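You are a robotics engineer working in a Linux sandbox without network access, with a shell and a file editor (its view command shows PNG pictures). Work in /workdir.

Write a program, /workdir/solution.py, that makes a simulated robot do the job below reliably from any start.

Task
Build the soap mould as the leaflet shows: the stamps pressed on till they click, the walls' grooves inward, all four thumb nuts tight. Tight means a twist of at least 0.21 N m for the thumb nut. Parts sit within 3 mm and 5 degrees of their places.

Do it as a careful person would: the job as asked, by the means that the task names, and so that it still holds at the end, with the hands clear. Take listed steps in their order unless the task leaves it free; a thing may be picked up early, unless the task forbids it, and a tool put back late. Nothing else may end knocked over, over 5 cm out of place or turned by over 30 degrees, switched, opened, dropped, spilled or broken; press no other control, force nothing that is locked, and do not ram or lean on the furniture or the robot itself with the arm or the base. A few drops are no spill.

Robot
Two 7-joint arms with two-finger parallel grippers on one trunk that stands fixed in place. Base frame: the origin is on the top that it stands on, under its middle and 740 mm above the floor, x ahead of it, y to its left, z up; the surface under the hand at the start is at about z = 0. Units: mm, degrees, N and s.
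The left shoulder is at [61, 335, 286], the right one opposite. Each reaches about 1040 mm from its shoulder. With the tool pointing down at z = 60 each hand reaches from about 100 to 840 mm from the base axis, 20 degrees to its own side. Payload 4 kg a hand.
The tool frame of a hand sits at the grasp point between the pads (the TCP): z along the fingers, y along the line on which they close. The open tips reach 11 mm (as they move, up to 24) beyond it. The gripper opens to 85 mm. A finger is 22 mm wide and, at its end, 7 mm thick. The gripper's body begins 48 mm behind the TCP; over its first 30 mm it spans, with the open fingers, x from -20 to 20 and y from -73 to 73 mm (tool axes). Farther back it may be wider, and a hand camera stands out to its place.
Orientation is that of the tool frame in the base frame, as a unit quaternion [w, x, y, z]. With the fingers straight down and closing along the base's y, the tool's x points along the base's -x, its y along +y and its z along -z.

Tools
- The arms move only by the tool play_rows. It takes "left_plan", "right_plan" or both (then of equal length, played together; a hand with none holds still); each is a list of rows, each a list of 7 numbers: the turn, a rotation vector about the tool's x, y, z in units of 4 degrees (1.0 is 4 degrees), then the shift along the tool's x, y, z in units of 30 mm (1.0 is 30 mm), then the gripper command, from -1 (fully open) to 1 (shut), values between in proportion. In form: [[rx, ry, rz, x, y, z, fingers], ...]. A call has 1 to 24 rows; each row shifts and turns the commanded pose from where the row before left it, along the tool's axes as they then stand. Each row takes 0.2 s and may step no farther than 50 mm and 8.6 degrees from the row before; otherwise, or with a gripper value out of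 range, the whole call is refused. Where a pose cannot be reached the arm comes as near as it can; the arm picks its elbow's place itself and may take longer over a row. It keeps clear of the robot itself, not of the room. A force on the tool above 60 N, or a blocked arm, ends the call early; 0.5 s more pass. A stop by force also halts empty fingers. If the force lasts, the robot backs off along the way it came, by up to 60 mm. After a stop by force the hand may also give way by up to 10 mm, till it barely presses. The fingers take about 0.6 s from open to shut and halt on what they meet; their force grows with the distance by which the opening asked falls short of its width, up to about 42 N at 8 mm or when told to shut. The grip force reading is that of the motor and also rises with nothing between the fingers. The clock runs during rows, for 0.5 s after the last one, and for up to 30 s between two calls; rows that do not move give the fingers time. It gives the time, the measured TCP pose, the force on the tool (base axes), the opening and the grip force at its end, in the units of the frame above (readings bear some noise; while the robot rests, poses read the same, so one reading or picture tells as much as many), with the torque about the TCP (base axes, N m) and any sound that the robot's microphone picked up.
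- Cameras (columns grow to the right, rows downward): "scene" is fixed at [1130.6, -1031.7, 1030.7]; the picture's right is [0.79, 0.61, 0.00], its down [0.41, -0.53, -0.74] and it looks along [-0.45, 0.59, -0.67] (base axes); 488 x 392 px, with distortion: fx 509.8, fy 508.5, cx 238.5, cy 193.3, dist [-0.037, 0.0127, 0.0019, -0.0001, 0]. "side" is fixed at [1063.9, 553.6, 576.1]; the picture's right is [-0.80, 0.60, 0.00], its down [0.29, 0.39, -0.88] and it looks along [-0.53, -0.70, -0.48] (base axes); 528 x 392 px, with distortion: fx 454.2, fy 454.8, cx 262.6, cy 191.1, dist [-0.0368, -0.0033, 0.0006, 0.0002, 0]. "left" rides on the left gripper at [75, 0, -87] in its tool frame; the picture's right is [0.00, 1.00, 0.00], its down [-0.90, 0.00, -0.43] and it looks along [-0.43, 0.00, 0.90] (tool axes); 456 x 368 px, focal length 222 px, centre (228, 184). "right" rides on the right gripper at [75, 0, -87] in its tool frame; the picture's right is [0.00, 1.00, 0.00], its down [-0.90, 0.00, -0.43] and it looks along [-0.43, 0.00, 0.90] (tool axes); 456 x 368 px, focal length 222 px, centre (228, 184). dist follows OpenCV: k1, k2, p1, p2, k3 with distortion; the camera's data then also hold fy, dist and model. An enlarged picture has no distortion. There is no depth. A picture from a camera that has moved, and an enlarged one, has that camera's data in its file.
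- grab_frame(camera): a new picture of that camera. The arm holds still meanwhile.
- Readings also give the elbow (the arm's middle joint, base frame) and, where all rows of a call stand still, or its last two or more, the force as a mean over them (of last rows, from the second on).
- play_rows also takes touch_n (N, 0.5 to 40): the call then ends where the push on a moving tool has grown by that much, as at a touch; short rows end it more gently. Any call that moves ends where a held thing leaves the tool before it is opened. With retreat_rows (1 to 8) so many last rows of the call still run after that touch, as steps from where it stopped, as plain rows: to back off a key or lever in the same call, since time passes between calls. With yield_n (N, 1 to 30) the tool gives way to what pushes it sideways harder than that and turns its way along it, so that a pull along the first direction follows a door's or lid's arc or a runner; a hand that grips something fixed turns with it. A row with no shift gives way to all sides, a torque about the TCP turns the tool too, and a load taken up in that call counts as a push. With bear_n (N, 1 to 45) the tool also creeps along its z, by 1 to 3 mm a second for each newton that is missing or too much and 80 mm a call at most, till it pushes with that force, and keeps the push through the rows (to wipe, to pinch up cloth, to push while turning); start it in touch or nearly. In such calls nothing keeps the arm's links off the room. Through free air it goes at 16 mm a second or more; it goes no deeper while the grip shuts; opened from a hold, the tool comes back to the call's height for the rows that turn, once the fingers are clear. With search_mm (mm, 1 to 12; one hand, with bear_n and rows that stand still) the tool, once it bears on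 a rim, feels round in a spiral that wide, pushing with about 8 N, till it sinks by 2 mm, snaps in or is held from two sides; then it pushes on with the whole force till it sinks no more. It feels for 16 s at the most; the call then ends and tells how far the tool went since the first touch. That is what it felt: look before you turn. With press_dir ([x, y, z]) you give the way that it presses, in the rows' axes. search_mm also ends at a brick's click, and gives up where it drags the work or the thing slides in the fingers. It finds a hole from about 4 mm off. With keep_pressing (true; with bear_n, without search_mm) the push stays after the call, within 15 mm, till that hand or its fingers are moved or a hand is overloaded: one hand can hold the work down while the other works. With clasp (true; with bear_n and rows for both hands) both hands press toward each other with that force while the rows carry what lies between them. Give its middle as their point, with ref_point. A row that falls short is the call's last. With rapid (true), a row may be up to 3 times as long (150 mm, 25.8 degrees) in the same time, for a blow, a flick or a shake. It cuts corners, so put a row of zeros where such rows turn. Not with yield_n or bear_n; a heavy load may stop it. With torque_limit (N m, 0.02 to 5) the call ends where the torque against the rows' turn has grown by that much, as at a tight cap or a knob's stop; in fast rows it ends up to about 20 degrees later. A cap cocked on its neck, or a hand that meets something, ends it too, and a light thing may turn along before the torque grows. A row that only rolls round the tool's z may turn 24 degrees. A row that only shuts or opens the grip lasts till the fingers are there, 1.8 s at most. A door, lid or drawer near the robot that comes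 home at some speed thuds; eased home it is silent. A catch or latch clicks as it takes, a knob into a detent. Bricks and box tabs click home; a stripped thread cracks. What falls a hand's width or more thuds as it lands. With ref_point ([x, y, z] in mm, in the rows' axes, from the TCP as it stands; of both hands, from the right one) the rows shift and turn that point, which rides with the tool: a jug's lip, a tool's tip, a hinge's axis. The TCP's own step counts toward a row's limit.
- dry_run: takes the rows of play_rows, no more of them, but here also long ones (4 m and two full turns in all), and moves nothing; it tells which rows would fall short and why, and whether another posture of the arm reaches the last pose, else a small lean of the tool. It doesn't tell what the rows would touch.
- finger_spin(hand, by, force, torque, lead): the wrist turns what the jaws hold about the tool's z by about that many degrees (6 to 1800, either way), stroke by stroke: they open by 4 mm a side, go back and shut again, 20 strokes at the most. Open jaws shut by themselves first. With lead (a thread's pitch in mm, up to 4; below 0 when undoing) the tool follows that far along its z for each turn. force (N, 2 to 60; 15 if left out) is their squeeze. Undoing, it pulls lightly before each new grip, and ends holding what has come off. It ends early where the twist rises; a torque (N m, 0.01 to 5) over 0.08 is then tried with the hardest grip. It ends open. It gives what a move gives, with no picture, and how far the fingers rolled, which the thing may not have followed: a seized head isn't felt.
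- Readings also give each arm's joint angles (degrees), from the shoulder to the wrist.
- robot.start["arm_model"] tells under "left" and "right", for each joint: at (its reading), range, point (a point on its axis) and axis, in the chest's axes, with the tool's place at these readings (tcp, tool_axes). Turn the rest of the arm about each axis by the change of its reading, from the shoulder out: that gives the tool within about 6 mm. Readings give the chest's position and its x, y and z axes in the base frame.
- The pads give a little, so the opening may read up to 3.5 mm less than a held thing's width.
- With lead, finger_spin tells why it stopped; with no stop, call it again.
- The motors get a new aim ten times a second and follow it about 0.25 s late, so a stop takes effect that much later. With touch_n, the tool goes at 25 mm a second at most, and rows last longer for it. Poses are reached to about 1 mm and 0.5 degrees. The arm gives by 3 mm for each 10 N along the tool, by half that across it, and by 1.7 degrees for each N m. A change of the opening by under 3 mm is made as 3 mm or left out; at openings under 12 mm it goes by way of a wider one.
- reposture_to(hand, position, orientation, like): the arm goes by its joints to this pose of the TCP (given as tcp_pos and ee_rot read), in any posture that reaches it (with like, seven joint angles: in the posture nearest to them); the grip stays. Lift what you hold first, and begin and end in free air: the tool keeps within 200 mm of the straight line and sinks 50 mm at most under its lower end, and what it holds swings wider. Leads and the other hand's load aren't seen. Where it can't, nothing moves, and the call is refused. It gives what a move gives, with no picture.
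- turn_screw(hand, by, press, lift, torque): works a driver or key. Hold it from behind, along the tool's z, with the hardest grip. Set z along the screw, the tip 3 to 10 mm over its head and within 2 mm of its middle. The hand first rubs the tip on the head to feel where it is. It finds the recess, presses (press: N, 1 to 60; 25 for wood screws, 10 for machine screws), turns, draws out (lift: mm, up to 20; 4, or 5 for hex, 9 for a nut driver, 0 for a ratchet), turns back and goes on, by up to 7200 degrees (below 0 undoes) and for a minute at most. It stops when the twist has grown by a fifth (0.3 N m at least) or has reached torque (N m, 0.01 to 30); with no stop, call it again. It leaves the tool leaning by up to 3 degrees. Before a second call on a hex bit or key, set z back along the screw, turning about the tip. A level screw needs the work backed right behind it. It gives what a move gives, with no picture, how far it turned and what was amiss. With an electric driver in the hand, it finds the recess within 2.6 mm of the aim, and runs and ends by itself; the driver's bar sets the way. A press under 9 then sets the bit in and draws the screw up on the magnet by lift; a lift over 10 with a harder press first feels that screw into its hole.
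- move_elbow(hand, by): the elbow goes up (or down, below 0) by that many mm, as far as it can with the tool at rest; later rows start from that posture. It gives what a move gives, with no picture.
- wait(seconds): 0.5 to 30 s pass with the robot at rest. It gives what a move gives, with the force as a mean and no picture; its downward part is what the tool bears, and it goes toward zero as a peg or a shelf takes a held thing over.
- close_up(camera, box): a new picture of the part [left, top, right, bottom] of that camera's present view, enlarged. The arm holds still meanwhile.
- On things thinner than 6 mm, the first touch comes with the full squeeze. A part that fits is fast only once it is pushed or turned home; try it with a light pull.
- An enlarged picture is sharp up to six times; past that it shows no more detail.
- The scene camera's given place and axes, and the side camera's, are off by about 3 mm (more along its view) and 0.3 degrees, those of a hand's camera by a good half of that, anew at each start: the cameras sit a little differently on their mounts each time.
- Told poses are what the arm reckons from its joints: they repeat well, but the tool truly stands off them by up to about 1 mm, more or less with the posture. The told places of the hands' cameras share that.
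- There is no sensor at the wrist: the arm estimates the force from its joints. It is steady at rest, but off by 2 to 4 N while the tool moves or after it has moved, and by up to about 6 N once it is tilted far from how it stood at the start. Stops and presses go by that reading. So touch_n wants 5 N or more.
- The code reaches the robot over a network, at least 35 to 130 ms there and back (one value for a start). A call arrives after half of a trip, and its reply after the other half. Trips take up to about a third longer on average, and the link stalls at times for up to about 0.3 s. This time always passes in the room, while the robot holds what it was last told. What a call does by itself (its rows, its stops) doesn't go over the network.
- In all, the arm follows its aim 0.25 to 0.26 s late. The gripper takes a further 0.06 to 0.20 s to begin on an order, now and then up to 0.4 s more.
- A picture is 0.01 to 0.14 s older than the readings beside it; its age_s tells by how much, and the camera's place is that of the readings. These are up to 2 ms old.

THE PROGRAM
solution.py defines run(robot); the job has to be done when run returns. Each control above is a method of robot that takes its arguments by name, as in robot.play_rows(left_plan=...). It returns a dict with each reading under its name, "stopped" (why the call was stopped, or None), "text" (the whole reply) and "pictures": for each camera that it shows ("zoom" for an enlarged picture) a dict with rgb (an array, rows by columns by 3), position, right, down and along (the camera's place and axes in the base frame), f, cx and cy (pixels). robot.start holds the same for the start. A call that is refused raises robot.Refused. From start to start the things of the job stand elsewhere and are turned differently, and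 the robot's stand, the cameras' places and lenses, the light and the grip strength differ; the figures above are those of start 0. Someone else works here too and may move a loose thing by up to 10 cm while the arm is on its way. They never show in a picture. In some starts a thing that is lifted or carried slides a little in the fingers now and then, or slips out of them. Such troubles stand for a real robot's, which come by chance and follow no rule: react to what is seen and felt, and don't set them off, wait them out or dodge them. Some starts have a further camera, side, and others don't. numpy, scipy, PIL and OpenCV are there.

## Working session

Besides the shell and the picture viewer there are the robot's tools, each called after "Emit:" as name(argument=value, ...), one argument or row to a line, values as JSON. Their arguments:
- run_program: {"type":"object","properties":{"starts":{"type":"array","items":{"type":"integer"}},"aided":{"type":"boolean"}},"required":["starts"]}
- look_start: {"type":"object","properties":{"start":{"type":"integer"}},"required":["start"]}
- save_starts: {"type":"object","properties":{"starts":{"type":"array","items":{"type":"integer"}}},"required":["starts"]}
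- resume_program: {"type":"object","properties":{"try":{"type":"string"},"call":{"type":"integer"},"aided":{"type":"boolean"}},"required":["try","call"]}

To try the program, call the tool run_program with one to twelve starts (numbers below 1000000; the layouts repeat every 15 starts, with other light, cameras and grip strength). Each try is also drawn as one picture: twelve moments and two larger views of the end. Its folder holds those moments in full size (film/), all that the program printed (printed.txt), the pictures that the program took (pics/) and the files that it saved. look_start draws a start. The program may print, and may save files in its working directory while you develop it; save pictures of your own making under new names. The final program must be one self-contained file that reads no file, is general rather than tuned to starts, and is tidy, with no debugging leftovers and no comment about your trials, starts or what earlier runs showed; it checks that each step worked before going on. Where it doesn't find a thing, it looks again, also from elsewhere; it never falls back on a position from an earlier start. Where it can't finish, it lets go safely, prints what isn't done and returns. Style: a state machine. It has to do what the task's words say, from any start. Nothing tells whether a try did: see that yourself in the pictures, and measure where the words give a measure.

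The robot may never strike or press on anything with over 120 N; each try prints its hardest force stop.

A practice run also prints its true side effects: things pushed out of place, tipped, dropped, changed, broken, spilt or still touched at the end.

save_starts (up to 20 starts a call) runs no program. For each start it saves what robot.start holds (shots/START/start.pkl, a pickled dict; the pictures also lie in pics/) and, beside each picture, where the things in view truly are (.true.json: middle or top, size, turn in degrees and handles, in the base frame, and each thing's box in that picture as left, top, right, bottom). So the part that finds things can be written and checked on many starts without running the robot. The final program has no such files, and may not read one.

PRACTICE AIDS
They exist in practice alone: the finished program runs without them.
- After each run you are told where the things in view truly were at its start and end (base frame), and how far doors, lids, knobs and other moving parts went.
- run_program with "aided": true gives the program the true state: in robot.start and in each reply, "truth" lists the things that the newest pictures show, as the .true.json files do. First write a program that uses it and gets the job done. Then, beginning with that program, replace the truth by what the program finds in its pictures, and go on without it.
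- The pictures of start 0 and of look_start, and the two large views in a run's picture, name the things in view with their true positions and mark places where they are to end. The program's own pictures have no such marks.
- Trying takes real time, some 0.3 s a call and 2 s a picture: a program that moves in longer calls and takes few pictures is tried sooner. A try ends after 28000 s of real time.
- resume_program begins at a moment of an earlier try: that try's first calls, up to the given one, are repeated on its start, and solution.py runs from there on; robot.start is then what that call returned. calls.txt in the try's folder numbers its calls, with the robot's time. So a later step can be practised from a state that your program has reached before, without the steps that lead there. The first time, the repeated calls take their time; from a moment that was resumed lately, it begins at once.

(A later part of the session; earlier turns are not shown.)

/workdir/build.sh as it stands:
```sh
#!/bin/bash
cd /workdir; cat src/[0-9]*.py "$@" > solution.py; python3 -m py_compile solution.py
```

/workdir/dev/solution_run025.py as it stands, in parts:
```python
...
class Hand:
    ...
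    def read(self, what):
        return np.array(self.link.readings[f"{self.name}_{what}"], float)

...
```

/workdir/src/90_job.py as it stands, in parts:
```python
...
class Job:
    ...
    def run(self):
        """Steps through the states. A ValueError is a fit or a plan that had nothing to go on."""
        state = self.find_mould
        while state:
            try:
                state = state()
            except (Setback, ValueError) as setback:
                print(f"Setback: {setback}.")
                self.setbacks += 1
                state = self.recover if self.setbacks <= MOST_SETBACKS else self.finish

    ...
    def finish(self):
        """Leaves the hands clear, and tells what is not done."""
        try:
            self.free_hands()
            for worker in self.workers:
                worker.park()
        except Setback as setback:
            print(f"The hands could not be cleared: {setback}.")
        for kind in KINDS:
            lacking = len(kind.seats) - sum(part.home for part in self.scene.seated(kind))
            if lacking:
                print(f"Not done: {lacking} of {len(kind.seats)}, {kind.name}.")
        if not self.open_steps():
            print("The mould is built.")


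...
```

```bash
cd /workdir && python3 - <<'EOF'
p='src/90_job.py'; s=open(p).read()
a='''        except Setback as setback:
            print(f"The hands could not be cleared'''
b='''        except (Setback, ValueError) as setback:
            print(f"The hands could not be cleared'''
assert s.count(a)==1
open(p,'w').write(s.replace(a,b))
EOF
cat dev/cfg.json; cat dev/dbg.py; ./build.sh dev/dbg.py && python3 -c "import solution"
```

```text
{"max_setbacks":10,"dump":1}

import pickle, time, os, io, json
np.set_printoptions(precision=2, suppress=True, linewidth=200)
CFG=json.load(open('/workdir/dev/cfg.json'))
import re
_m=re.search(r'start(\d+)',os.getcwd())
if _m: CFG.update(CFG.get('modes',{}).get(_m.group(1),{}))
KIND={k.name:k for st in STEPS for k in st}
class Pk(pickle.Pickler):
    def persistent_id(s,o):
        if isinstance(o,Kind): return ('k',o.name)
        if isinstance(o,np.ndarray) and o.shape==(4,4):
            for k in KIND.values():
                for i,t in enumerate(k.seats):
                    if t is o: return ('s',k.name,i)
        for c in (Part,Hold,Grasp,Lens):
            if o is c: return ('c',c.__name__)
class Un(pickle.Unpickler):
    def persistent_load(s,p): return KIND[p[1]] if p[0]=='k' else KIND[p[1]].seats[p[2]] if p[0]=='s' else globals()[p[1]]
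G=dict(calls=0,n=0,state='',t0=time.time(),job=None,cpu=time.process_time())
LOG=open('log.txt','w',buffering=1)
def log(*a): print(*a,file=LOG)
def show(pic,items,tag,others=()):
    im=pic.rgb.copy()
    for sh,T in items:
        pts,_=seen_edges(sh,T,pic,others); uv=pic.project(apply(T,pts))[0]
        for u,v in np.round(uv).astype(int): im[max(v,0):v+1,max(u,0):u+1]=(255,0,255)
    G['n']+=1; cv2.imwrite(f"d{G['n']:03d}_{tag}.jpg",im[...,::-1],[1,92]); return G['n']
def dump(tag,**k):
    def conv(o):
        if isinstance(o,Picture): return ('pic',{a:b for a,b in o.data.items()},o.lens.mount,o.lens.fix,o.lens.grey,o.reading,o.opening)
        if isinstance(o,Shape): return ('shape',[n for n,v in globals().items() if v is o][:1] or o.boxes)
        if isinstance(o,Kind): return ('kind',o.name)
        if isinstance(o,(list,tuple)): return [conv(x) for x in o]
        return o
    pickle.dump({a:conv(b) for a,b in k.items()},open(f"p{G['n']:03d}_{tag}.pkl",'wb'))
_call=Link.call
def call(s,control,**k):
    G['calls']+=1; r=_call(s,control,**k)
    odd=[l for l in r['text'].split('\n') if l and not l.startswith(('left_','right_','chest','time_s')) and 'joints allow' not in l]
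    if control!='close_up' and (odd or r['stopped']) and (control!='play_rows' or 'touch_n' not in k or any('heard' in l or 'left the' in l for l in odd) or CFG.get('verbose')):
        log('     ',G['calls'],control,'|'.join(odd)[:260].replace('hand out of reach, approached as far as the arm can',''),[s.readings[n+'_joint angles'] for n in('left','right') if n+' hand out of reach' in r['text']] or '')
    if 'truth' in r and r['truth']: G['truth']=r['truth']
    return r
Link.call=call
def kitpose(T):
    P=inverse(G['job'].scene.kit)@T; return f"{P[:3,3].round(1)} tilt {angle_between(P[:3,2],Z):.0f} yaw {heading(P[:3,0]):.1f}"
def hook(owner,name,after):
    f=owner[name] if isinstance(owner,dict) else getattr(owner,name)
    def g(*a,**k):
        r=f(*a,**k); after(r,*a,**k); return r
    g.__name__=name
    if isinstance(owner,dict): owner[name]=g
    else: setattr(owner,name,g)
def caller(n=3):
    import sys; return sys._getframe(n).f_code.co_name
def on_support(r,shape,place,pictures,others=(),slack=0.4):
    c=caller()
    if c in('aim_at','look_at_mould','confirm','review'):
        n=[show(p,[(shape,place)],c,others) for p in pictures]; log(f'    {c} d{n} support {r[0]:.2f}/{r[1]}',kitpose(place))
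        if CFG.get('dump'): dump(c,shape=shape,place=place,pictures=pictures,others=others)
hook(globals(),'edge_support',on_support)
def on_best(r,shape,guesses,pictures,others,doubt,slack):
    c=caller(4)
    if c in('look_at_mould','confirm','search_seats','find_kit_again'):
        if shape is BASE and c=='confirm': c='kit'
        n=[show(p,[(shape,r[1])],c,others) for p in pictures[:2 if c in('search_seats','find_kit_again') else 4]]; log(f'    {c} d{n} support {r[0]:.2f}/0',kitpose(r[1]))
        if CFG.get('dump') and r[0]<0.7 and c!='find_kit_again': dump(c,shape=shape,place=r[1],pictures=pictures,others=others)
hook(globals(),'best_fit',on_best)
def on_round(r,kinds,middle,pictures,others,guesses=()):
    if caller()=='inspect':
        n=[show(p,[(r[1].shape,r[2])],'insp',others) for p in pictures]; log(f'    inspect d{n} {r[1].name} {r[0]:.2f}',kitpose(r[2])); dump('insp',kinds=kinds,middle=middle,pictures=pictures,others=others,result=r,guesses=guesses)
hook(globals(),'fit_round',on_round)
def on_slab(r,kind,guess,pictures,others,*a):
    if caller()=='inspect':
        n=[show(p,[(kind.shape,r[1])],'insp',others) for p in pictures]; log(f'    inspect d{n} {kind.name} {r[0]:.2f}',kitpose(r[1])); dump('insp',kind=kind,guess=guess,pictures=pictures,others=others,result=r)
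hook(globals(),'fit_slab',on_slab)
def on_find(r,wanted,pictures,mat,known,empty=None):
    log('    found',len(r),'of',sum(v for k,v in wanted.items() if k.is_round==(r[0][0].is_round if r else True)),'; '.join(f"{k.name[:7]} {apply(inverse(mat),T[:3,3]).round()} {angle_between(T[:3,2],Z):.0f}" for k,T in r))
    if empty is None: G['n']+=1; dump('survey',pictures=pictures,mat=mat,known=known,wanted=[(k,v) for k,v in wanted.items()])
for n in('find_slabs','find_rounds'): hook(globals(),n,on_find)
hook(globals(),'find_base',lambda r,ps: (dump('base',pictures=ps,result=r),log('    base',r is not None and r[:3,3].round())))
def gtxt(g): return f"grasp {g.tool[:3,3].round(1)} from {angle_between(g.tool[:3,2],-Z):.0f} w{g.width:.0f} c{g.cost:.0f}"
hook(globals(),'plan_pick',lambda r,*a: log('    pick',r and (r[0].name,gtxt(r[2]),'open',r[3],'lean',round(float(lean_of(r[1]@r[2].tool))))))
hook(globals(),'plan_meeting',lambda r,giver,grasp,j: log('    meet',gtxt(grasp),r is not None and (kitpose(r),lean_of([r@giver.hold.grasp.tool,r@grasp.tool]))))
def on_held(r,kind,expected,p):
    m=step_between(inverse(r[1])@p.tool,inverse(expected)@p.tool)[[0,2,4]]; n=show(p,[(kind.shape,r[1])],'held'); e=edge_shift(kind.shape,expected,r[1],p)
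    log(f'      held d{n} {r[0]:.2f} {e:.1f}',m.round(1) if e>1 else '','SLIP' if e>2.6 or r[0]<0.4 else '')
    if CFG.get('dump') and (e>1 or r[0]<0.5): dump('held',kind=kind,expected=expected,picture=p,result=r)
hook(globals(),'fit_held',on_held)
def on_side(r,kind,expected,tool,opening,p):
    n=show(p,[(kind.shape,r[1])],'side'); log(f'    SIDE d{n} {r[0]:.2f}',step_between(inverse(r[1])@tool,inverse(expected)@tool).round(1)); dump('side',kind=kind,expected=expected,tool=tool,opening=opening,picture=p)
hook(globals(),'fit_from_side',on_side)
hook(Job,'enter',lambda r,s,m,d,sw: log('    enter',r,sw,s.heights_over(m)[[0,-1]],step_between(m,s.worker.held_place),s.worker.read('ft_force')))
hook(Scene,'fitted',lambda r,s,k,seat: k.is_round or log('    fitted',step_between(s.kit@seat,r)[[0,1,5]],[step_between(s.kit@p.seat,p.place)[[0,1,5]].round(1).tolist() for p in s.seated() if p.kind in SLABS[:3]]))
hook(Job,'lower',lambda r,s,goal: log('    lower',r,step_between(goal,s.worker.held_place),s.worker.read('ft_force')))
hook(Job,'calibrate',lambda r,s,w: log('    cal',w.name,step_between(np.eye(4),w.lens.fix),step_between(s.scene.kit,r),w.lens.grey))
hook(Worker,'reposture',lambda r,s,g: log('    REPOSTURE',s.name,s.read('joint angles')))
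hook(Worker,'reach_in',lambda r,s,g: r or log('    reach_in failed',step_between(g,s.tool),s.read('ft_force')))
def save(job,state):
    b=io.BytesIO(); Pk(b).dump(dict(state=state,parts=job.scene.parts,mat=job.scene.mat,kit=job.scene.kit,part=job.part,worker=job.worker.name,heard=job.link.heard,n=G['n'],calls=G['calls'],readings={k:v for k,v in job.link.readings.items() if k!='pictures'},
        hands=[(w.lens,w.hold,w.command) for w in job.workers],counts=(job.setbacks,job.surveys,job.reviews),shoulders=[w.arm.shoulder for w in job.workers]))
    G.setdefault('states',{})[G['calls'],state]=b.getvalue(); pickle.dump(G['states'],open('states.pkl','wb'))
def run(robot):
    state='find_mould'
    if not _m and CFG.get('modes') and 'left_tcp_pos' in robot.start:
        def dist(k):
            d=pickle.load(open(f'/workdir/shots/{int(k)%15}/start.pkl','rb')); return sum(np.linalg.norm(np.subtract(d[a],robot.start[a])) for a in('left_tcp_pos','right_tcp_pos'))
        k=min(CFG['modes'],key=dist)
        if dist(k)<15: CFG.update(CFG['modes'][k])
    log(os.getcwd(),{k:v for k,v in CFG.items() if k!='modes'})
    if CFG.get('resume'):
        S=pickle.load(open(f"/workdir/runs/{CFG['resume'][0]}/states.pkl",'rb')); key=[k for k in S if k[0]==CFG['resume'][1]][-1]
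        d=Un(io.BytesIO(S[key])).load(); st=dict(d['readings']); st.update(robot.start)
        st['pictures']={n:dict(right=X,down=Y,along=Z,position=0*X,f=222,cx=228,cy=184,rgb=np.zeros((368,456,3))) for n in('left','right')}
        class R:
            start=st
            def __getattr__(s,n): return getattr(robot,n)
        job=Job(R()); sc=job.scene; sc.parts,sc.mat,sc.kit,job.part,job.link.heard=d['parts'],d['mat'],d['kit'],d['part'],d['heard']
        job.setbacks,job.surveys,job.reviews=d['counts']; G['n'],G['calls'],state=d['n'],d['calls'],d['state']
        for w,h in zip(job.workers,d['hands']):
            w.lens,w.hold,w.command=h
            if w.name==d['worker']: job.worker=w
    else: job=Job(robot)
    if CFG.get('skip_stamps'):
        STEPS.append(STEPS.pop(0)); _ch=Job.choose
        def choose(s): return s.review if len(s.open_steps())==1 else _ch(s)
        Job.choose=choose
    if CFG.get('only_stamps'):
        _ch=Job.choose
        def choose(s): return s.finish if s.open_steps()[0] is not STAMPS else _ch(s)
        Job.choose=choose
    if CFG.get('only_nuts'):
        STEPS.insert(0,STEPS.pop()); _ch=Job.choose
        def choose(s): return s.finish if s.open_steps()[0] is not STEPS[0] else _ch(s)
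        def tighten(s): return s.done
        Job.choose=choose; Job.tighten=tighten
    if CFG.get('no_tighten'):
        def tighten(s): return s.done
        Job.tighten=tighten
    if CFG.get('inspect_all'):
        def choose(s):
            pickle.dump(robot.start.get('truth'),open('truth.pkl','wb'))
            for s.part in sorted(s.scene.parts,key=lambda p:(p.place[1,3])):
                try: s.inspect()
                except Setback as e: log('  SETBACK',e)
        Job.choose=choose
    G['job']=job; state=getattr(job,state); total=0
    while state:
        save(job,state.__name__)
        if state.__name__ not in('choose','done','fasten'): log(f"[{G['calls']} t{job.link.readings['time_s']:.0f} r{time.time()-G['t0']:.0f} c{time.process_time()-G['cpu']:.0f}] {state.__name__} {job.part.kind.name if job.part else ''} {job.worker.name}")
        if CFG.get('stop_at')==[state.__name__,job.part.kind.name if job.part else '']: break
        try: state=state()
        except Setback as e:
            print('Setback',G['calls'],e); log('  SETBACK',e); job.setbacks+=1; total+=1
            state=job.recover if job.setbacks<=MOST_SETBACKS else job.finish
            if total>CFG.get('max_setbacks',99): break
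    print('home',sum(p.home for p in job.scene.parts),'setbacks',total,'real',round(time.time()-G['t0']))
```

Emit:
run_program(
  starts=[86,87,88,89,90,91,92,93,94,95,96,77],
)

```text
start 86: the program ran to its end; ended at 2633 s after 1228 calls; force stops 0; side effects: soap side0 is still touched; picture: runs/026_start86/film.png
truly, at the start (base frame, mm): soap mould base middle [456.0, -16.0, 60.0], turned 105.0 degrees; long mould wall middle [493.0, -401.0, 37.0], turned 21.0 degrees; short mould wall middle [517.0, -240.0, 37.0], turned -165.0 degrees; long mould wall middle [547.0, -298.0, 37.0], turned -165.0 degrees; short mould wall middle [503.0, -186.0, 37.0], turned -165.0 degrees; long divider middle [415.0, 149.0, 35.0], turned -165.0 degrees; cross divider middle [405.0, 187.0, 35.0], turned -165.0 degrees; clamp bar middle [382.0, 274.0, 30.0], turned -165.0 degrees; cross divider middle [394.0, 226.0, 35.0], turned -165.0 degrees; clamp bar middle [365.0, 336.0, 30.0], turned -165.0 degrees; lavender soap stamp middle [771.0, -348.0, 14.0], turned 130.0 degrees; mint soap stamp middle [723.0, -289.0, 20.0], turned 33.0 degrees; honey soap stamp middle [675.0, 95.0, 6.0], turned -116.0 degrees; honey soap stamp middle [681.0, 41.0, 6.0], turned -92.0 degrees; mint soap stamp middle [671.0, -38.0, 20.0], turned -124.0 degrees; lavender soap stamp middle [623.0, -79.0, 20.0], turned 141.0 degrees
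truly, at the end (base frame, mm): soap mould base middle [454.0, -13.0, 60.0], turned 104.0 degrees; long mould wall middle [370.0, -32.0, 144.0], turned -76.0 degrees; short mould wall middle [517.0, -240.0, 37.0], turned -165.0 degrees; long mould wall middle [396.0, -47.0, 51.0], turned -76.0 degrees; short mould wall middle [503.0, -186.0, 37.0], turned -165.0 degrees; long divider middle [415.0, 149.0, 35.0], turned -165.0 degrees; cross divider middle [405.0, 187.0, 35.0], turned -165.0 degrees; clamp bar middle [382.0, 274.0, 30.0], turned -165.0 degrees; cross divider middle [394.0, 226.0, 35.0], turned -165.0 degrees; clamp bar middle [366.0, 336.0, 30.0], turned -165.0 degrees; lavender soap stamp middle [505.0, -58.0, 38.0], turned -31.0 degrees; mint soap stamp middle [492.0, -3.0, 38.0], turned -11.0 degrees; honey soap stamp middle [479.0, 51.0, 38.0], turned 146.0 degrees; honey soap stamp middle [429.0, -76.0, 38.0], turned -172.0 degrees; mint soap stamp middle [416.0, -22.0, 38.0], turned -106.0 degrees; lavender soap stamp middle [403.0, 33.0, 38.0], turned -128.0 degrees
Setback 123 the lavender stamp left the fingers
Setback 316 no honey stamp is in sight
Setback 355 no honey stamp is in sight
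Setback 450 the long wall left the fingers
Setback 510 the long wall left the fingers
Setback 652 the long wall does not go in
Setback 781 the long wall does not go in
Setback 912 the long wall does not go in
Setback 968 the long wall left the fingers
Setback 1097 the long wall does not go in
Setback 1228 the long wall does not go in
home 6 setbacks 11 real 6753

start 87: the program ran to its end; ended at 2566 s after 1052 calls; force stops 0; side effects: none; picture: runs/026_start87/film.png
truly, at the start (base frame, mm): soap mould base middle [469.0, -34.0, 60.0], turned 89.0 degrees; long mould wall middle [477.0, -392.0, 37.0], turned 179.0 degrees; short mould wall middle [693.0, -244.0, 23.0], turned -87.0 degrees; long mould wall middle [468.0, -344.0, 37.0], turned -2.0 degrees; short mould wall middle [466.0, -210.0, 37.0], turned 179.0 degrees; long divider middle [475.0, 136.0, 35.0], turned 179.0 degrees; cross divider middle [476.0, 176.0, 35.0], turned 179.0 degrees; clamp bar middle [478.0, 266.0, 30.0], turned 179.0 degrees; cross divider middle [477.0, 216.0, 35.0], turned 179.0 degrees; clamp bar middle [480.0, 330.0, 30.0], turned 179.0 degrees; lavender soap stamp middle [501.0, -434.0, 14.0], turned -111.0 degrees; mint soap stamp middle [532.0, -270.0, 20.0], turned 154.0 degrees; honey soap stamp middle [694.0, -105.0, 14.0], turned 48.0 degrees; honey soap stamp middle [701.0, 142.0, 13.0], turned 101.0 degrees; mint soap stamp middle [640.0, 26.0, 20.0], turned 108.0 degrees; lavender soap stamp middle [657.0, -391.0, 20.0], turned 74.0 degrees
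truly, at the end (base frame, mm): soap mould base middle [470.0, -32.0, 60.0], turned 89.0 degrees; long mould wall middle [383.0, -31.0, 54.0], turned -91.0 degrees; short mould wall middle [473.0, 56.0, 55.0], turned 179.0 degrees; long mould wall middle [557.0, -34.0, 54.0], turned 89.0 degrees; short mould wall middle [467.0, -120.0, 55.0], turned -1.0 degrees; long divider middle [470.0, -33.0, 53.0], turned 88.0 degrees; cross divider middle [471.0, -5.0, 53.0], turned -1.0 degrees; clamp bar middle [468.0, -140.0, 83.0], turned 179.0 degrees; cross divider middle [470.0, -61.0, 53.0], turned 179.0 degrees; clamp bar middle [473.0, 75.0, 83.0], turned 179.0 degrees; lavender soap stamp middle [508.0, -89.0, 38.0], turned 59.0 degrees; mint soap stamp middle [509.0, -33.0, 38.0], turned -167.0 degrees; honey soap stamp middle [510.0, 23.0, 38.0], turned 162.0 degrees; honey soap stamp middle [430.0, -87.0, 38.0], turned 2.0 degrees; mint soap stamp middle [431.0, -31.0, 38.0], turned 140.0 degrees; lavender soap stamp middle [432.0, 25.0, 38.0], turned 145.0 degrees
Setback 401 the short wall left the fingers
Setback 475 no long divider is in sight
Setback 770 the mould's base is not where it was
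The mould is built.
home 19 setbacks 3 real 7693

start 88: the program ran to its end; ended at 2460 s after 1020 calls; force stops 0; side effects: none; picture: runs/026_start88/film.png
truly, at the start (base frame, mm): soap mould base middle [472.0, 55.0, 60.0], turned 84.0 degrees; long mould wall middle [470.0, -389.0, 11.0], turned 173.0 degrees; short mould wall middle [452.0, -176.0, 37.0], turned 174.0 degrees; long mould wall middle [460.0, -241.0, 37.0], turned 174.0 degrees; short mould wall middle [457.0, -121.0, 37.0], turned 174.0 degrees; long divider middle [491.0, 224.0, 35.0], turned 174.0 degrees; cross divider middle [495.0, 263.0, 35.0], turned 174.0 degrees; clamp bar middle [504.0, 353.0, 30.0], turned 174.0 degrees; cross divider middle [499.0, 303.0, 35.0], turned 174.0 degrees; clamp bar middle [510.0, 417.0, 30.0], turned 174.0 degrees; lavender soap stamp middle [680.0, -231.0, 6.0], turned -111.0 degrees; mint soap stamp middle [633.0, -63.0, 20.0], turned -43.0 degrees; honey soap stamp middle [667.0, -337.0, 6.0], turned 110.0 degrees; honey soap stamp middle [744.0, 228.0, 6.0], turned -109.0 degrees; mint soap stamp middle [572.0, -210.0, 20.0], turned 68.0 degrees; lavender soap stamp middle [608.0, -151.0, 20.0], turned -101.0 degrees
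truly, at the end (base frame, mm): soap mould base middle [475.0, 56.0, 60.0], turned 84.0 degrees; long mould wall middle [560.0, 48.0, 54.0], turned 84.0 degrees; short mould wall middle [466.0, -32.0, 55.0], turned -6.0 degrees; long mould wall middle [389.0, 65.0, 54.0], turned -96.0 degrees; short mould wall middle [483.0, 144.0, 55.0], turned 175.0 degrees; long divider middle [475.0, 56.0, 53.0], turned 84.0 degrees; cross divider middle [472.0, 28.0, 53.0], turned 174.0 degrees; clamp bar middle [485.0, 163.0, 83.0], turned 174.0 degrees; cross divider middle [477.0, 83.0, 53.0], turned 174.0 degrees; clamp bar middle [465.0, -52.0, 83.0], turned 175.0 degrees; lavender soap stamp middle [508.0, -3.0, 38.0], turned -36.0 degrees; mint soap stamp middle [513.0, 52.0, 38.0], turned -41.0 degrees; honey soap stamp middle [430.0, 4.0, 38.0], turned -170.0 degrees; honey soap stamp middle [519.0, 108.0, 38.0], turned -101.0 degrees; mint soap stamp middle [436.0, 60.0, 38.0], turned 52.0 degrees; lavender soap stamp middle [441.0, 116.0, 38.0], turned -85.0 degrees
Setback 72 the lavender stamp is not where it was
Setback 337 the honey stamp leaves no room for the fingers
The mould is built.
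home 19 setbacks 2 real 7307

start 89: the program ran to its end; ended at 2191 s after 891 calls; force stops 0; side effects: none; picture: runs/026_start89/film.png
truly, at the start (base frame, mm): soap mould base middle [407.0, -69.0, 60.0], turned 83.0 degrees; long mould wall middle [360.0, -453.0, 37.0], turned 176.0 degrees; short mould wall middle [380.0, -300.0, 37.0], turned 173.0 degrees; long mould wall middle [387.0, -365.0, 37.0], turned 173.0 degrees; short mould wall middle [387.0, -244.0, 37.0], turned 173.0 degrees; long divider middle [431.0, 99.0, 35.0], turned 173.0 degrees; cross divider middle [436.0, 139.0, 35.0], turned 173.0 degrees; clamp bar middle [447.0, 228.0, 30.0], turned 173.0 degrees; cross divider middle [441.0, 178.0, 35.0], turned 173.0 degrees; clamp bar middle [455.0, 292.0, 30.0], turned 173.0 degrees; lavender soap stamp middle [400.0, -411.0, 20.0], turned -4.0 degrees; mint soap stamp middle [610.0, -309.0, 6.0], turned -124.0 degrees; honey soap stamp middle [611.0, -179.0, 20.0], turned 51.0 degrees; honey soap stamp middle [605.0, -60.0, 20.0], turned 34.0 degrees; mint soap stamp middle [587.0, -428.0, 15.0], turned -164.0 degrees; lavender soap stamp middle [505.0, -308.0, 20.0], turned 55.0 degrees
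truly, at the end (base frame, mm): soap mould base middle [408.0, -68.0, 60.0], turned 83.0 degrees; long mould wall middle [493.0, -78.0, 54.0], turned 83.0 degrees; short mould wall middle [418.0, 20.0, 55.0], turned 173.0 degrees; long mould wall middle [322.0, -57.0, 54.0], turned -97.0 degrees; short mould wall middle [396.0, -155.0, 55.0], turned -7.0 degrees; long divider middle [408.0, -67.0, 53.0], turned 83.0 degrees; cross divider middle [411.0, -40.0, 53.0], turned 173.0 degrees; clamp bar middle [395.0, -175.0, 83.0], turned 173.0 degrees; cross divider middle [405.0, -95.0, 53.0], turned 173.0 degrees; clamp bar middle [421.0, 39.0, 83.0], turned 173.0 degrees; lavender soap stamp middle [440.0, -128.0, 38.0], turned -9.0 degrees; mint soap stamp middle [369.0, -63.0, 38.0], turned -46.0 degrees; honey soap stamp middle [362.0, -118.0, 38.0], turned 166.0 degrees; honey soap stamp middle [454.0, -17.0, 38.0], turned -53.0 degrees; mint soap stamp middle [447.0, -73.0, 38.0], turned -37.0 degrees; lavender soap stamp middle [376.0, -7.0, 38.0], turned 180.0 degrees
Setback 687 the thumb nut is not where it was
The mould is built.
home 19 setbacks 1 real 6716

start 90: the program ran to its end; ended at 2394 s after 983 calls; force stops 0; side effects: none; picture: runs/026_start90/film.png
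truly, at the start (base frame, mm): soap mould base middle [432.0, -137.0, 60.0], turned 81.0 degrees; long mould wall middle [335.0, -512.0, 37.0], turned 6.0 degrees; short mould wall middle [399.0, -367.0, 37.0], turned 171.0 degrees; long mould wall middle [349.0, -408.0, 37.0], turned -7.0 degrees; short mould wall middle [408.0, -312.0, 37.0], turned 171.0 degrees; long divider middle [460.0, 30.0, 35.0], turned 171.0 degrees; cross divider middle [466.0, 70.0, 35.0], turned 171.0 degrees; clamp bar middle [479.0, 159.0, 30.0], turned 171.0 degrees; cross divider middle [472.0, 109.0, 35.0], turned 171.0 degrees; clamp bar middle [489.0, 222.0, 30.0], turned 171.0 degrees; lavender soap stamp middle [502.0, -554.0, 13.0], turned 168.0 degrees; mint soap stamp middle [665.0, -99.0, 15.0], turned -166.0 degrees; honey soap stamp middle [641.0, -267.0, 15.0], turned -93.0 degrees; honey soap stamp middle [591.0, 52.0, 20.0], turned 46.0 degrees; mint soap stamp middle [632.0, -333.0, 14.0], turned -111.0 degrees; lavender soap stamp middle [573.0, -543.0, 20.0], turned 53.0 degrees
truly, at the end (base frame, mm): soap mould base middle [433.0, -138.0, 60.0], turned 81.0 degrees; long mould wall middle [519.0, -151.0, 54.0], turned 81.0 degrees; short mould wall middle [446.0, -50.0, 55.0], turned 171.0 degrees; long mould wall middle [347.0, -125.0, 54.0], turned -99.0 degrees; short mould wall middle [419.0, -225.0, 55.0], turned -9.0 degrees; long divider middle [433.0, -138.0, 53.0], turned 81.0 degrees; cross divider middle [438.0, -110.0, 53.0], turned 171.0 degrees; clamp bar middle [417.0, -245.0, 83.0], turned 171.0 degrees; cross divider middle [428.0, -166.0, 53.0], turned -9.0 degrees; clamp bar middle [450.0, -31.0, 83.0], turned 171.0 degrees; lavender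 soap stamp middle [403.0, -77.0, 38.0], turned 124.0 degrees; mint soap stamp middle [395.0, -132.0, 38.0], turned -39.0 degrees; honey soap stamp middle [480.0, -89.0, 38.0], turned -83.0 degrees; honey soap stamp middle [386.0, -188.0, 38.0], turned -8.0 degrees; mint soap stamp middle [472.0, -144.0, 38.0], turned -8.0 degrees; lavender soap stamp middle [464.0, -199.0, 38.0], turned 139.0 degrees
Setback 79 the lavender stamp left the fingers
The mould is built.
home 19 setbacks 1 real 7302

start 91: the program ran to its end; ended at 2581 s after 1095 calls; force stops 0; side effects: none; picture: runs/026_start91/film.png
truly, at the start (base frame, mm): soap mould base middle [492.0, 32.0, 60.0], turned 100.0 degrees; long mould wall middle [610.0, -403.0, 11.0], turned -171.0 degrees; short mould wall middle [556.0, -250.0, 37.0], turned -172.0 degrees; long mould wall middle [637.0, -286.0, 37.0], turned 12.0 degrees; short mould wall middle [525.0, -141.0, 37.0], turned -170.0 degrees; long divider middle [465.0, 200.0, 35.0], turned -170.0 degrees; cross divider middle [458.0, 239.0, 35.0], turned -170.0 degrees; clamp bar middle [442.0, 328.0, 30.0], turned -170.0 degrees; cross divider middle [451.0, 279.0, 35.0], turned -170.0 degrees; clamp bar middle [431.0, 391.0, 30.0], turned -170.0 degrees; lavender soap stamp middle [649.0, -140.0, 20.0], turned 104.0 degrees; mint soap stamp middle [707.0, -133.0, 20.0], turned 100.0 degrees; honey soap stamp middle [639.0, -2.0, 20.0], turned 100.0 degrees; honey soap stamp middle [715.0, 9.0, 20.0], turned -168.0 degrees; mint soap stamp middle [714.0, -73.0, 20.0], turned -19.0 degrees; lavender soap stamp middle [696.0, -212.0, 20.0], turned 17.0 degrees
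truly, at the end (base frame, mm): soap mould base middle [494.0, 32.0, 60.0], turned 100.0 degrees; long mould wall middle [409.0, 16.0, 54.0], turned -80.0 degrees; short mould wall middle [511.0, -55.0, 55.0], turned 10.0 degrees; long mould wall middle [580.0, 47.0, 54.0], turned 100.0 degrees; short mould wall middle [479.0, 118.0, 55.0], turned -170.0 degrees; long divider middle [495.0, 31.0, 53.0], turned 100.0 degrees; cross divider middle [500.0, 4.0, 53.0], turned 10.0 degrees; clamp bar middle [474.0, 137.0, 83.0], turned -169.0 degrees; cross divider middle [490.0, 59.0, 53.0], turned 11.0 degrees; clamp bar middle [514.0, -75.0, 83.0], turned -169.0 degrees; lavender soap stamp middle [542.0, -16.0, 38.0], turned -168.0 degrees; mint soap stamp middle [532.0, 39.0, 38.0], turned 12.0 degrees; honey soap stamp middle [522.0, 94.0, 38.0], turned 164.0 degrees; honey soap stamp middle [466.0, -30.0, 38.0], turned -144.0 degrees; mint soap stamp middle [455.0, 25.0, 38.0], turned 144.0 degrees; lavender soap stamp middle [445.0, 80.0, 38.0], turned -177.0 degrees
Setback 284 no honey stamp is in sight
Setback 418 the long wall left the fingers
Setback 921 the thumb nut left the fingers
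The mould is built.
home 19 setbacks 3 real 7624

start 92: the program ran to its end; ended at 3027 s after 1294 calls; force stops 0; side effects: none; picture: runs/026_start92/film.png
truly, at the start (base frame, mm): soap mould base middle [485.0, 6.0, 60.0], turned 89.0 degrees; long mould wall middle [499.0, -404.0, 33.0], turned -20.0 degrees; short mould wall middle [484.0, -226.0, 37.0], turned 179.0 degrees; long mould wall middle [506.0, -293.0, 37.0], turned -2.0 degrees; short mould wall middle [485.0, -170.0, 37.0], turned 179.0 degrees; long divider middle [489.0, 176.0, 35.0], turned 179.0 degrees; cross divider middle [490.0, 216.0, 35.0], turned 179.0 degrees; clamp bar middle [491.0, 306.0, 30.0], turned 179.0 degrees; cross divider middle [490.0, 256.0, 35.0], turned 179.0 degrees; clamp bar middle [491.0, 370.0, 30.0], turned 179.0 degrees; lavender soap stamp middle [632.0, -120.0, 20.0], turned 56.0 degrees; mint soap stamp middle [689.0, -305.0, 20.0], turned -176.0 degrees; honey soap stamp middle [696.0, -85.0, 20.0], turned 170.0 degrees; honey soap stamp middle [667.0, -1.0, 20.0], turned 89.0 degrees; mint soap stamp middle [677.0, -244.0, 20.0], turned -162.0 degrees; lavender soap stamp middle [614.0, -178.0, 20.0], turned -157.0 degrees
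truly, at the end (base frame, mm): soap mould base middle [486.0, 6.0, 60.0], turned 89.0 degrees; long mould wall middle [400.0, 8.0, 54.0], turned -91.0 degrees; short mould wall middle [485.0, -82.0, 55.0], turned -1.0 degrees; long mould wall middle [572.0, 4.0, 54.0], turned 89.0 degrees; short mould wall middle [488.0, 94.0, 55.0], turned 179.0 degrees; long divider middle [487.0, 6.0, 53.0], turned 89.0 degrees; cross divider middle [487.0, 34.0, 53.0], turned 178.0 degrees; clamp bar middle [488.0, 114.0, 83.0], turned 179.0 degrees; cross divider middle [486.0, -22.0, 53.0], turned 179.0 degrees; clamp bar middle [485.0, -102.0, 83.0], turned 179.0 degrees; lavender soap stamp middle [524.0, -50.0, 38.0], turned 129.0 degrees; mint soap stamp middle [525.0, 6.0, 38.0], turned -177.0 degrees; honey soap stamp middle [446.0, -49.0, 38.0], turned 169.0 degrees; honey soap stamp middle [526.0, 62.0, 38.0], turned -16.0 degrees; mint soap stamp middle [447.0, 7.0, 38.0], turned 138.0 degrees; lavender soap stamp middle [448.0, 63.0, 38.0], turned 149.0 degrees
Setback 72 the lavender stamp is not where it was
Setback 303 no honey stamp is in sight
Setback 468 the short wall left the fingers
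Setback 591 the long divider left the fingers
Setback 725 the cross divider left the fingers
Setback 878 the thumb nut left the fingers
Setback 977 the thumb nut left the fingers
Setback 1025 the thumb nut is not where it was
The mould is built.
home 19 setbacks 8 real 8471

start 93: the program ran to its end; ended at 2505 s after 1002 calls; force stops 0; side effects: none; picture: runs/026_start93/film.png
truly, at the start (base frame, mm): soap mould base middle [483.0, -17.0, 60.0], turned 96.0 degrees; long mould wall middle [475.0, -425.0, 34.0], turned -20.0 degrees; short mould wall middle [509.0, -248.0, 37.0], turned -174.0 degrees; long mould wall middle [423.0, -293.0, 37.0], turned -171.0 degrees; short mould wall middle [503.0, -192.0, 37.0], turned -174.0 degrees; long divider middle [467.0, 152.0, 35.0], turned -174.0 degrees; cross divider middle [463.0, 192.0, 35.0], turned -174.0 degrees; clamp bar middle [454.0, 281.0, 30.0], turned -174.0 degrees; cross divider middle [459.0, 232.0, 35.0], turned -174.0 degrees; clamp bar middle [447.0, 345.0, 30.0], turned -174.0 degrees; lavender soap stamp middle [724.0, -334.0, 20.0], turned 9.0 degrees; mint soap stamp middle [612.0, 96.0, 20.0], turned 29.0 degrees; honey soap stamp middle [674.0, 48.0, 20.0], turned 83.0 degrees; honey soap stamp middle [661.0, -51.0, 20.0], turned -93.0 degrees; mint soap stamp middle [645.0, -156.0, 20.0], turned 16.0 degrees; lavender soap stamp middle [605.0, -302.0, 20.0], turned 119.0 degrees
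truly, at the end (base frame, mm): soap mould base middle [483.0, -17.0, 60.0], turned 96.0 degrees; long mould wall middle [568.0, -8.0, 54.0], turned 96.0 degrees; short mould wall middle [491.0, -103.0, 55.0], turned 6.0 degrees; long mould wall middle [396.0, -25.0, 54.0], turned -84.0 degrees; short mould wall middle [473.0, 72.0, 55.0], turned -174.0 degrees; long divider middle [482.0, -17.0, 53.0], turned -84.0 degrees; cross divider middle [484.0, -45.0, 53.0], turned 6.0 degrees; clamp bar middle [471.0, 92.0, 83.0], turned 6.0 degrees; cross divider middle [479.0, 11.0, 53.0], turned 6.0 degrees; clamp bar middle [493.0, -124.0, 83.0], turned -174.0 degrees; lavender soap stamp middle [527.0, -68.0, 38.0], turned 30.0 degrees; mint soap stamp middle [444.0, -21.0, 38.0], turned 124.0 degrees; honey soap stamp middle [450.0, -76.0, 38.0], turned 136.0 degrees; honey soap stamp middle [516.0, 43.0, 38.0], turned 34.0 degrees; mint soap stamp middle [522.0, -13.0, 38.0], turned -58.0 degrees; lavender soap stamp middle [438.0, 35.0, 38.0], turned -128.0 degrees
Setback 355 the long wall left the fingers
Setback 515 the long divider left the fingers
The mould is built.
home 19 setbacks 2 real 7340

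start 94: the program ran to its end; ended at 2448 s after 998 calls; force stops 0; side effects: none; picture: runs/026_start94/film.png
truly, at the start (base frame, mm): soap mould base middle [481.0, -49.0, 60.0], turned 104.0 degrees; long mould wall middle [615.0, -402.0, 37.0], turned 12.0 degrees; short mould wall middle [537.0, -274.0, 37.0], turned -166.0 degrees; long mould wall middle [567.0, -332.0, 37.0], turned -166.0 degrees; short mould wall middle [524.0, -219.0, 37.0], turned -166.0 degrees; long divider middle [443.0, 117.0, 35.0], turned -166.0 degrees; cross divider middle [433.0, 156.0, 35.0], turned -166.0 degrees; clamp bar middle [412.0, 243.0, 30.0], turned -166.0 degrees; cross divider middle [424.0, 195.0, 35.0], turned -166.0 degrees; clamp bar middle [397.0, 305.0, 30.0], turned -166.0 degrees; lavender soap stamp middle [676.0, -163.0, 20.0], turned -76.0 degrees; mint soap stamp middle [742.0, -170.0, 15.0], turned 104.0 degrees; honey soap stamp middle [645.0, -94.0, 20.0], turned -82.0 degrees; honey soap stamp middle [656.0, 8.0, 20.0], turned 100.0 degrees; mint soap stamp middle [699.0, -203.0, 20.0], turned -161.0 degrees; lavender soap stamp middle [720.0, -264.0, 20.0], turned 104.0 degrees
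truly, at the end (base frame, mm): soap mould base middle [482.0, -47.0, 60.0], turned 103.0 degrees; long mould wall middle [566.0, -27.0, 54.0], turned 103.0 degrees; short mould wall middle [503.0, -134.0, 55.0], turned 14.0 degrees; long mould wall middle [398.0, -67.0, 54.0], turned -77.0 degrees; short mould wall middle [461.0, 39.0, 55.0], turned -167.0 degrees; long divider middle [482.0, -47.0, 53.0], turned 103.0 degrees; cross divider middle [476.0, -19.0, 53.0], turned 13.0 degrees; clamp bar middle [507.0, -152.0, 83.0], turned -166.0 degrees; cross divider middle [488.0, -74.0, 53.0], turned 13.0 degrees; clamp bar middle [457.0, 58.0, 83.0], turned 13.0 degrees; lavender soap stamp middle [532.0, -93.0, 38.0], turned -123.0 degrees; mint soap stamp middle [520.0, -38.0, 38.0], turned -166.0 degrees; honey soap stamp middle [457.0, -111.0, 38.0], turned -80.0 degrees; honey soap stamp middle [507.0, 16.0, 38.0], turned 137.0 degrees; mint soap stamp middle [444.0, -56.0, 38.0], turned -62.0 degrees; lavender soap stamp middle [431.0, -2.0, 38.0], turned 167.0 degrees
Setback 246 no honey stamp is in sight
Setback 293 the honey stamp is not where it was
The mould is built.
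home 19 setbacks 2 real 7280

start 95: the program ran to its end; ended at 2330 s after 955 calls; force stops 0; side effects: none; picture: runs/026_start95/film.png
truly, at the start (base frame, mm): soap mould base middle [469.0, 17.0, 60.0], turned 85.0 degrees; long mould wall middle [377.0, -363.0, 37.0], turned 8.0 degrees; short mould wall middle [398.0, -233.0, 37.0], turned 177.0 degrees; long mould wall middle [458.0, -279.0, 37.0], turned 175.0 degrees; short mould wall middle [454.0, -159.0, 37.0], turned 175.0 degrees; long divider middle [487.0, 186.0, 35.0], turned 175.0 degrees; cross divider middle [491.0, 225.0, 35.0], turned 175.0 degrees; clamp bar middle [500.0, 315.0, 30.0], turned 175.0 degrees; cross divider middle [495.0, 265.0, 35.0], turned 175.0 degrees; clamp bar middle [506.0, 379.0, 30.0], turned 175.0 degrees; lavender soap stamp middle [629.0, -402.0, 13.0], turned -61.0 degrees; mint soap stamp middle [625.0, -171.0, 20.0], turned -173.0 degrees; honey soap stamp middle [700.0, 78.0, 15.0], turned -128.0 degrees; honey soap stamp middle [719.0, 220.0, 13.0], turned -46.0 degrees; mint soap stamp middle [681.0, -282.0, 6.0], turned -20.0 degrees; lavender soap stamp middle [681.0, -138.0, 14.0], turned -132.0 degrees
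truly, at the end (base frame, mm): soap mould base middle [471.0, 17.0, 60.0], turned 85.0 degrees; long mould wall middle [557.0, 9.0, 54.0], turned 84.0 degrees; short mould wall middle [480.0, 105.0, 55.0], turned 175.0 degrees; long mould wall middle [385.0, 25.0, 54.0], turned -95.0 degrees; short mould wall middle [463.0, -71.0, 55.0], turned -6.0 degrees; long divider middle [471.0, 17.0, 53.0], turned 85.0 degrees; cross divider middle [474.0, 45.0, 53.0], turned 174.0 degrees; clamp bar middle [480.0, 124.0, 83.0], turned 175.0 degrees; cross divider middle [469.0, -12.0, 53.0], turned 175.0 degrees; clamp bar middle [462.0, -91.0, 83.0], turned 174.0 degrees; lavender soap stamp middle [505.0, -43.0, 38.0], turned -51.0 degrees; mint soap stamp middle [510.0, 13.0, 38.0], turned 127.0 degrees; honey soap stamp middle [515.0, 69.0, 38.0], turned -65.0 degrees; honey soap stamp middle [427.0, -35.0, 38.0], turned -146.0 degrees; mint soap stamp middle [432.0, 21.0, 38.0], turned -102.0 degrees; lavender soap stamp middle [438.0, 76.0, 38.0], turned -4.0 degrees
Setback 779 the thumb nut left the fingers
The mould is built.
home 19 setbacks 1 real 6966

start 96: the program ran to its end; ended at 2133 s after 861 calls; force stops 0; side effects: none; picture: runs/026_start96/film.png
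truly, at the start (base frame, mm): soap mould base middle [483.0, -39.0, 60.0], turned 105.0 degrees; long mould wall middle [570.0, -400.0, 37.0], turned -171.0 degrees; short mould wall middle [544.0, -263.0, 37.0], turned -165.0 degrees; long mould wall middle [575.0, -320.0, 37.0], turned -165.0 degrees; short mould wall middle [530.0, -209.0, 37.0], turned -165.0 degrees; long divider middle [442.0, 126.0, 35.0], turned -165.0 degrees; cross divider middle [431.0, 165.0, 35.0], turned -165.0 degrees; clamp bar middle [409.0, 252.0, 30.0], turned -165.0 degrees; cross divider middle [421.0, 203.0, 35.0], turned -165.0 degrees; clamp bar middle [392.0, 314.0, 30.0], turned -165.0 degrees; lavender soap stamp middle [772.0, -358.0, 20.0], turned -9.0 degrees; mint soap stamp middle [722.0, -170.0, 20.0], turned -17.0 degrees; honey soap stamp middle [721.0, -61.0, 15.0], turned 94.0 degrees; honey soap stamp middle [641.0, 251.0, 14.0], turned 172.0 degrees; mint soap stamp middle [658.0, -146.0, 20.0], turned 132.0 degrees; lavender soap stamp middle [773.0, -229.0, 6.0], turned -173.0 degrees
truly, at the end (base frame, mm): soap mould base middle [483.0, -39.0, 60.0], turned 105.0 degrees; long mould wall middle [400.0, -61.0, 54.0], turned -75.0 degrees; short mould wall middle [507.0, -125.0, 55.0], turned 15.0 degrees; long mould wall middle [568.0, -17.0, 54.0], turned 105.0 degrees; short mould wall middle [461.0, 47.0, 55.0], turned -165.0 degrees; long divider middle [484.0, -39.0, 53.0], turned 105.0 degrees; cross divider middle [492.0, -67.0, 53.0], turned -165.0 degrees; clamp bar middle [512.0, -144.0, 83.0], turned 15.0 degrees; cross divider middle [476.0, -12.0, 53.0], turned -165.0 degrees; clamp bar middle [456.0, 66.0, 83.0], turned 15.0 degrees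; lavender soap stamp middle [431.0, 5.0, 38.0], turned 8.0 degrees; mint soap stamp middle [521.0, -29.0, 38.0], turned 89.0 degrees; honey soap stamp middle [507.0, 25.0, 38.0], turned -165.0 degrees; honey soap stamp middle [460.0, -103.0, 38.0], turned 104.0 degrees; mint soap stamp middle [446.0, -49.0, 38.0], turned -128.0 degrees; lavender soap stamp middle [536.0, -83.0, 38.0], turned -152.0 degrees
The mould is built.
home 19 setbacks 0 real 6683

start 77: the program ran to its end; ended at 2228 s after 898 calls; force stops 0; side effects: none; picture: runs/026_start77/film.png
truly, at the start (base frame, mm): soap mould base middle [485.0, 6.0, 60.0], turned 89.0 degrees; long mould wall middle [499.0, -404.0, 33.0], turned -20.0 degrees; short mould wall middle [484.0, -226.0, 37.0], turned 179.0 degrees; long mould wall middle [506.0, -293.0, 37.0], turned -2.0 degrees; short mould wall middle [485.0, -170.0, 37.0], turned 179.0 degrees; long divider middle [489.0, 176.0, 35.0], turned 179.0 degrees; cross divider middle [490.0, 216.0, 35.0], turned 179.0 degrees; clamp bar middle [491.0, 306.0, 30.0], turned 179.0 degrees; cross divider middle [490.0, 256.0, 35.0], turned 179.0 degrees; clamp bar middle [491.0, 370.0, 30.0], turned 179.0 degrees; lavender soap stamp middle [632.0, -120.0, 20.0], turned 56.0 degrees; mint soap stamp middle [689.0, -305.0, 20.0], turned -176.0 degrees; honey soap stamp middle [696.0, -85.0, 20.0], turned 170.0 degrees; honey soap stamp middle [667.0, -1.0, 20.0], turned 89.0 degrees; mint soap stamp middle [677.0, -244.0, 20.0], turned -162.0 degrees; lavender soap stamp middle [614.0, -178.0, 20.0], turned -157.0 degrees
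truly, at the end (base frame, mm): soap mould base middle [487.0, 8.0, 60.0], turned 89.0 degrees; long mould wall middle [401.0, 9.0, 54.0], turned -91.0 degrees; short mould wall middle [486.0, -81.0, 55.0], turned -1.0 degrees; long mould wall middle [574.0, 6.0, 54.0], turned 89.0 degrees; short mould wall middle [488.0, 96.0, 55.0], turned 179.0 degrees; long divider middle [487.0, 7.0, 53.0], turned 90.0 degrees; cross divider middle [488.0, 36.0, 53.0], turned 179.0 degrees; clamp bar middle [485.0, -101.0, 83.0], turned 179.0 degrees; cross divider middle [487.0, -21.0, 53.0], turned 179.0 degrees; clamp bar middle [489.0, 115.0, 83.0], turned 179.0 degrees; lavender soap stamp middle [525.0, -49.0, 38.0], turned 93.0 degrees; mint soap stamp middle [526.0, 7.0, 38.0], turned -102.0 degrees; honey soap stamp middle [527.0, 63.0, 38.0], turned -30.0 degrees; honey soap stamp middle [447.0, -48.0, 38.0], turned -122.0 degrees; mint soap stamp middle [448.0, 8.0, 38.0], turned -110.0 degrees; lavender soap stamp middle [449.0, 64.0, 38.0], turned 146.0 degrees
Setback 235 no honey stamp is in sight
The mould is built.
home 19 setbacks 1 real 6598
```

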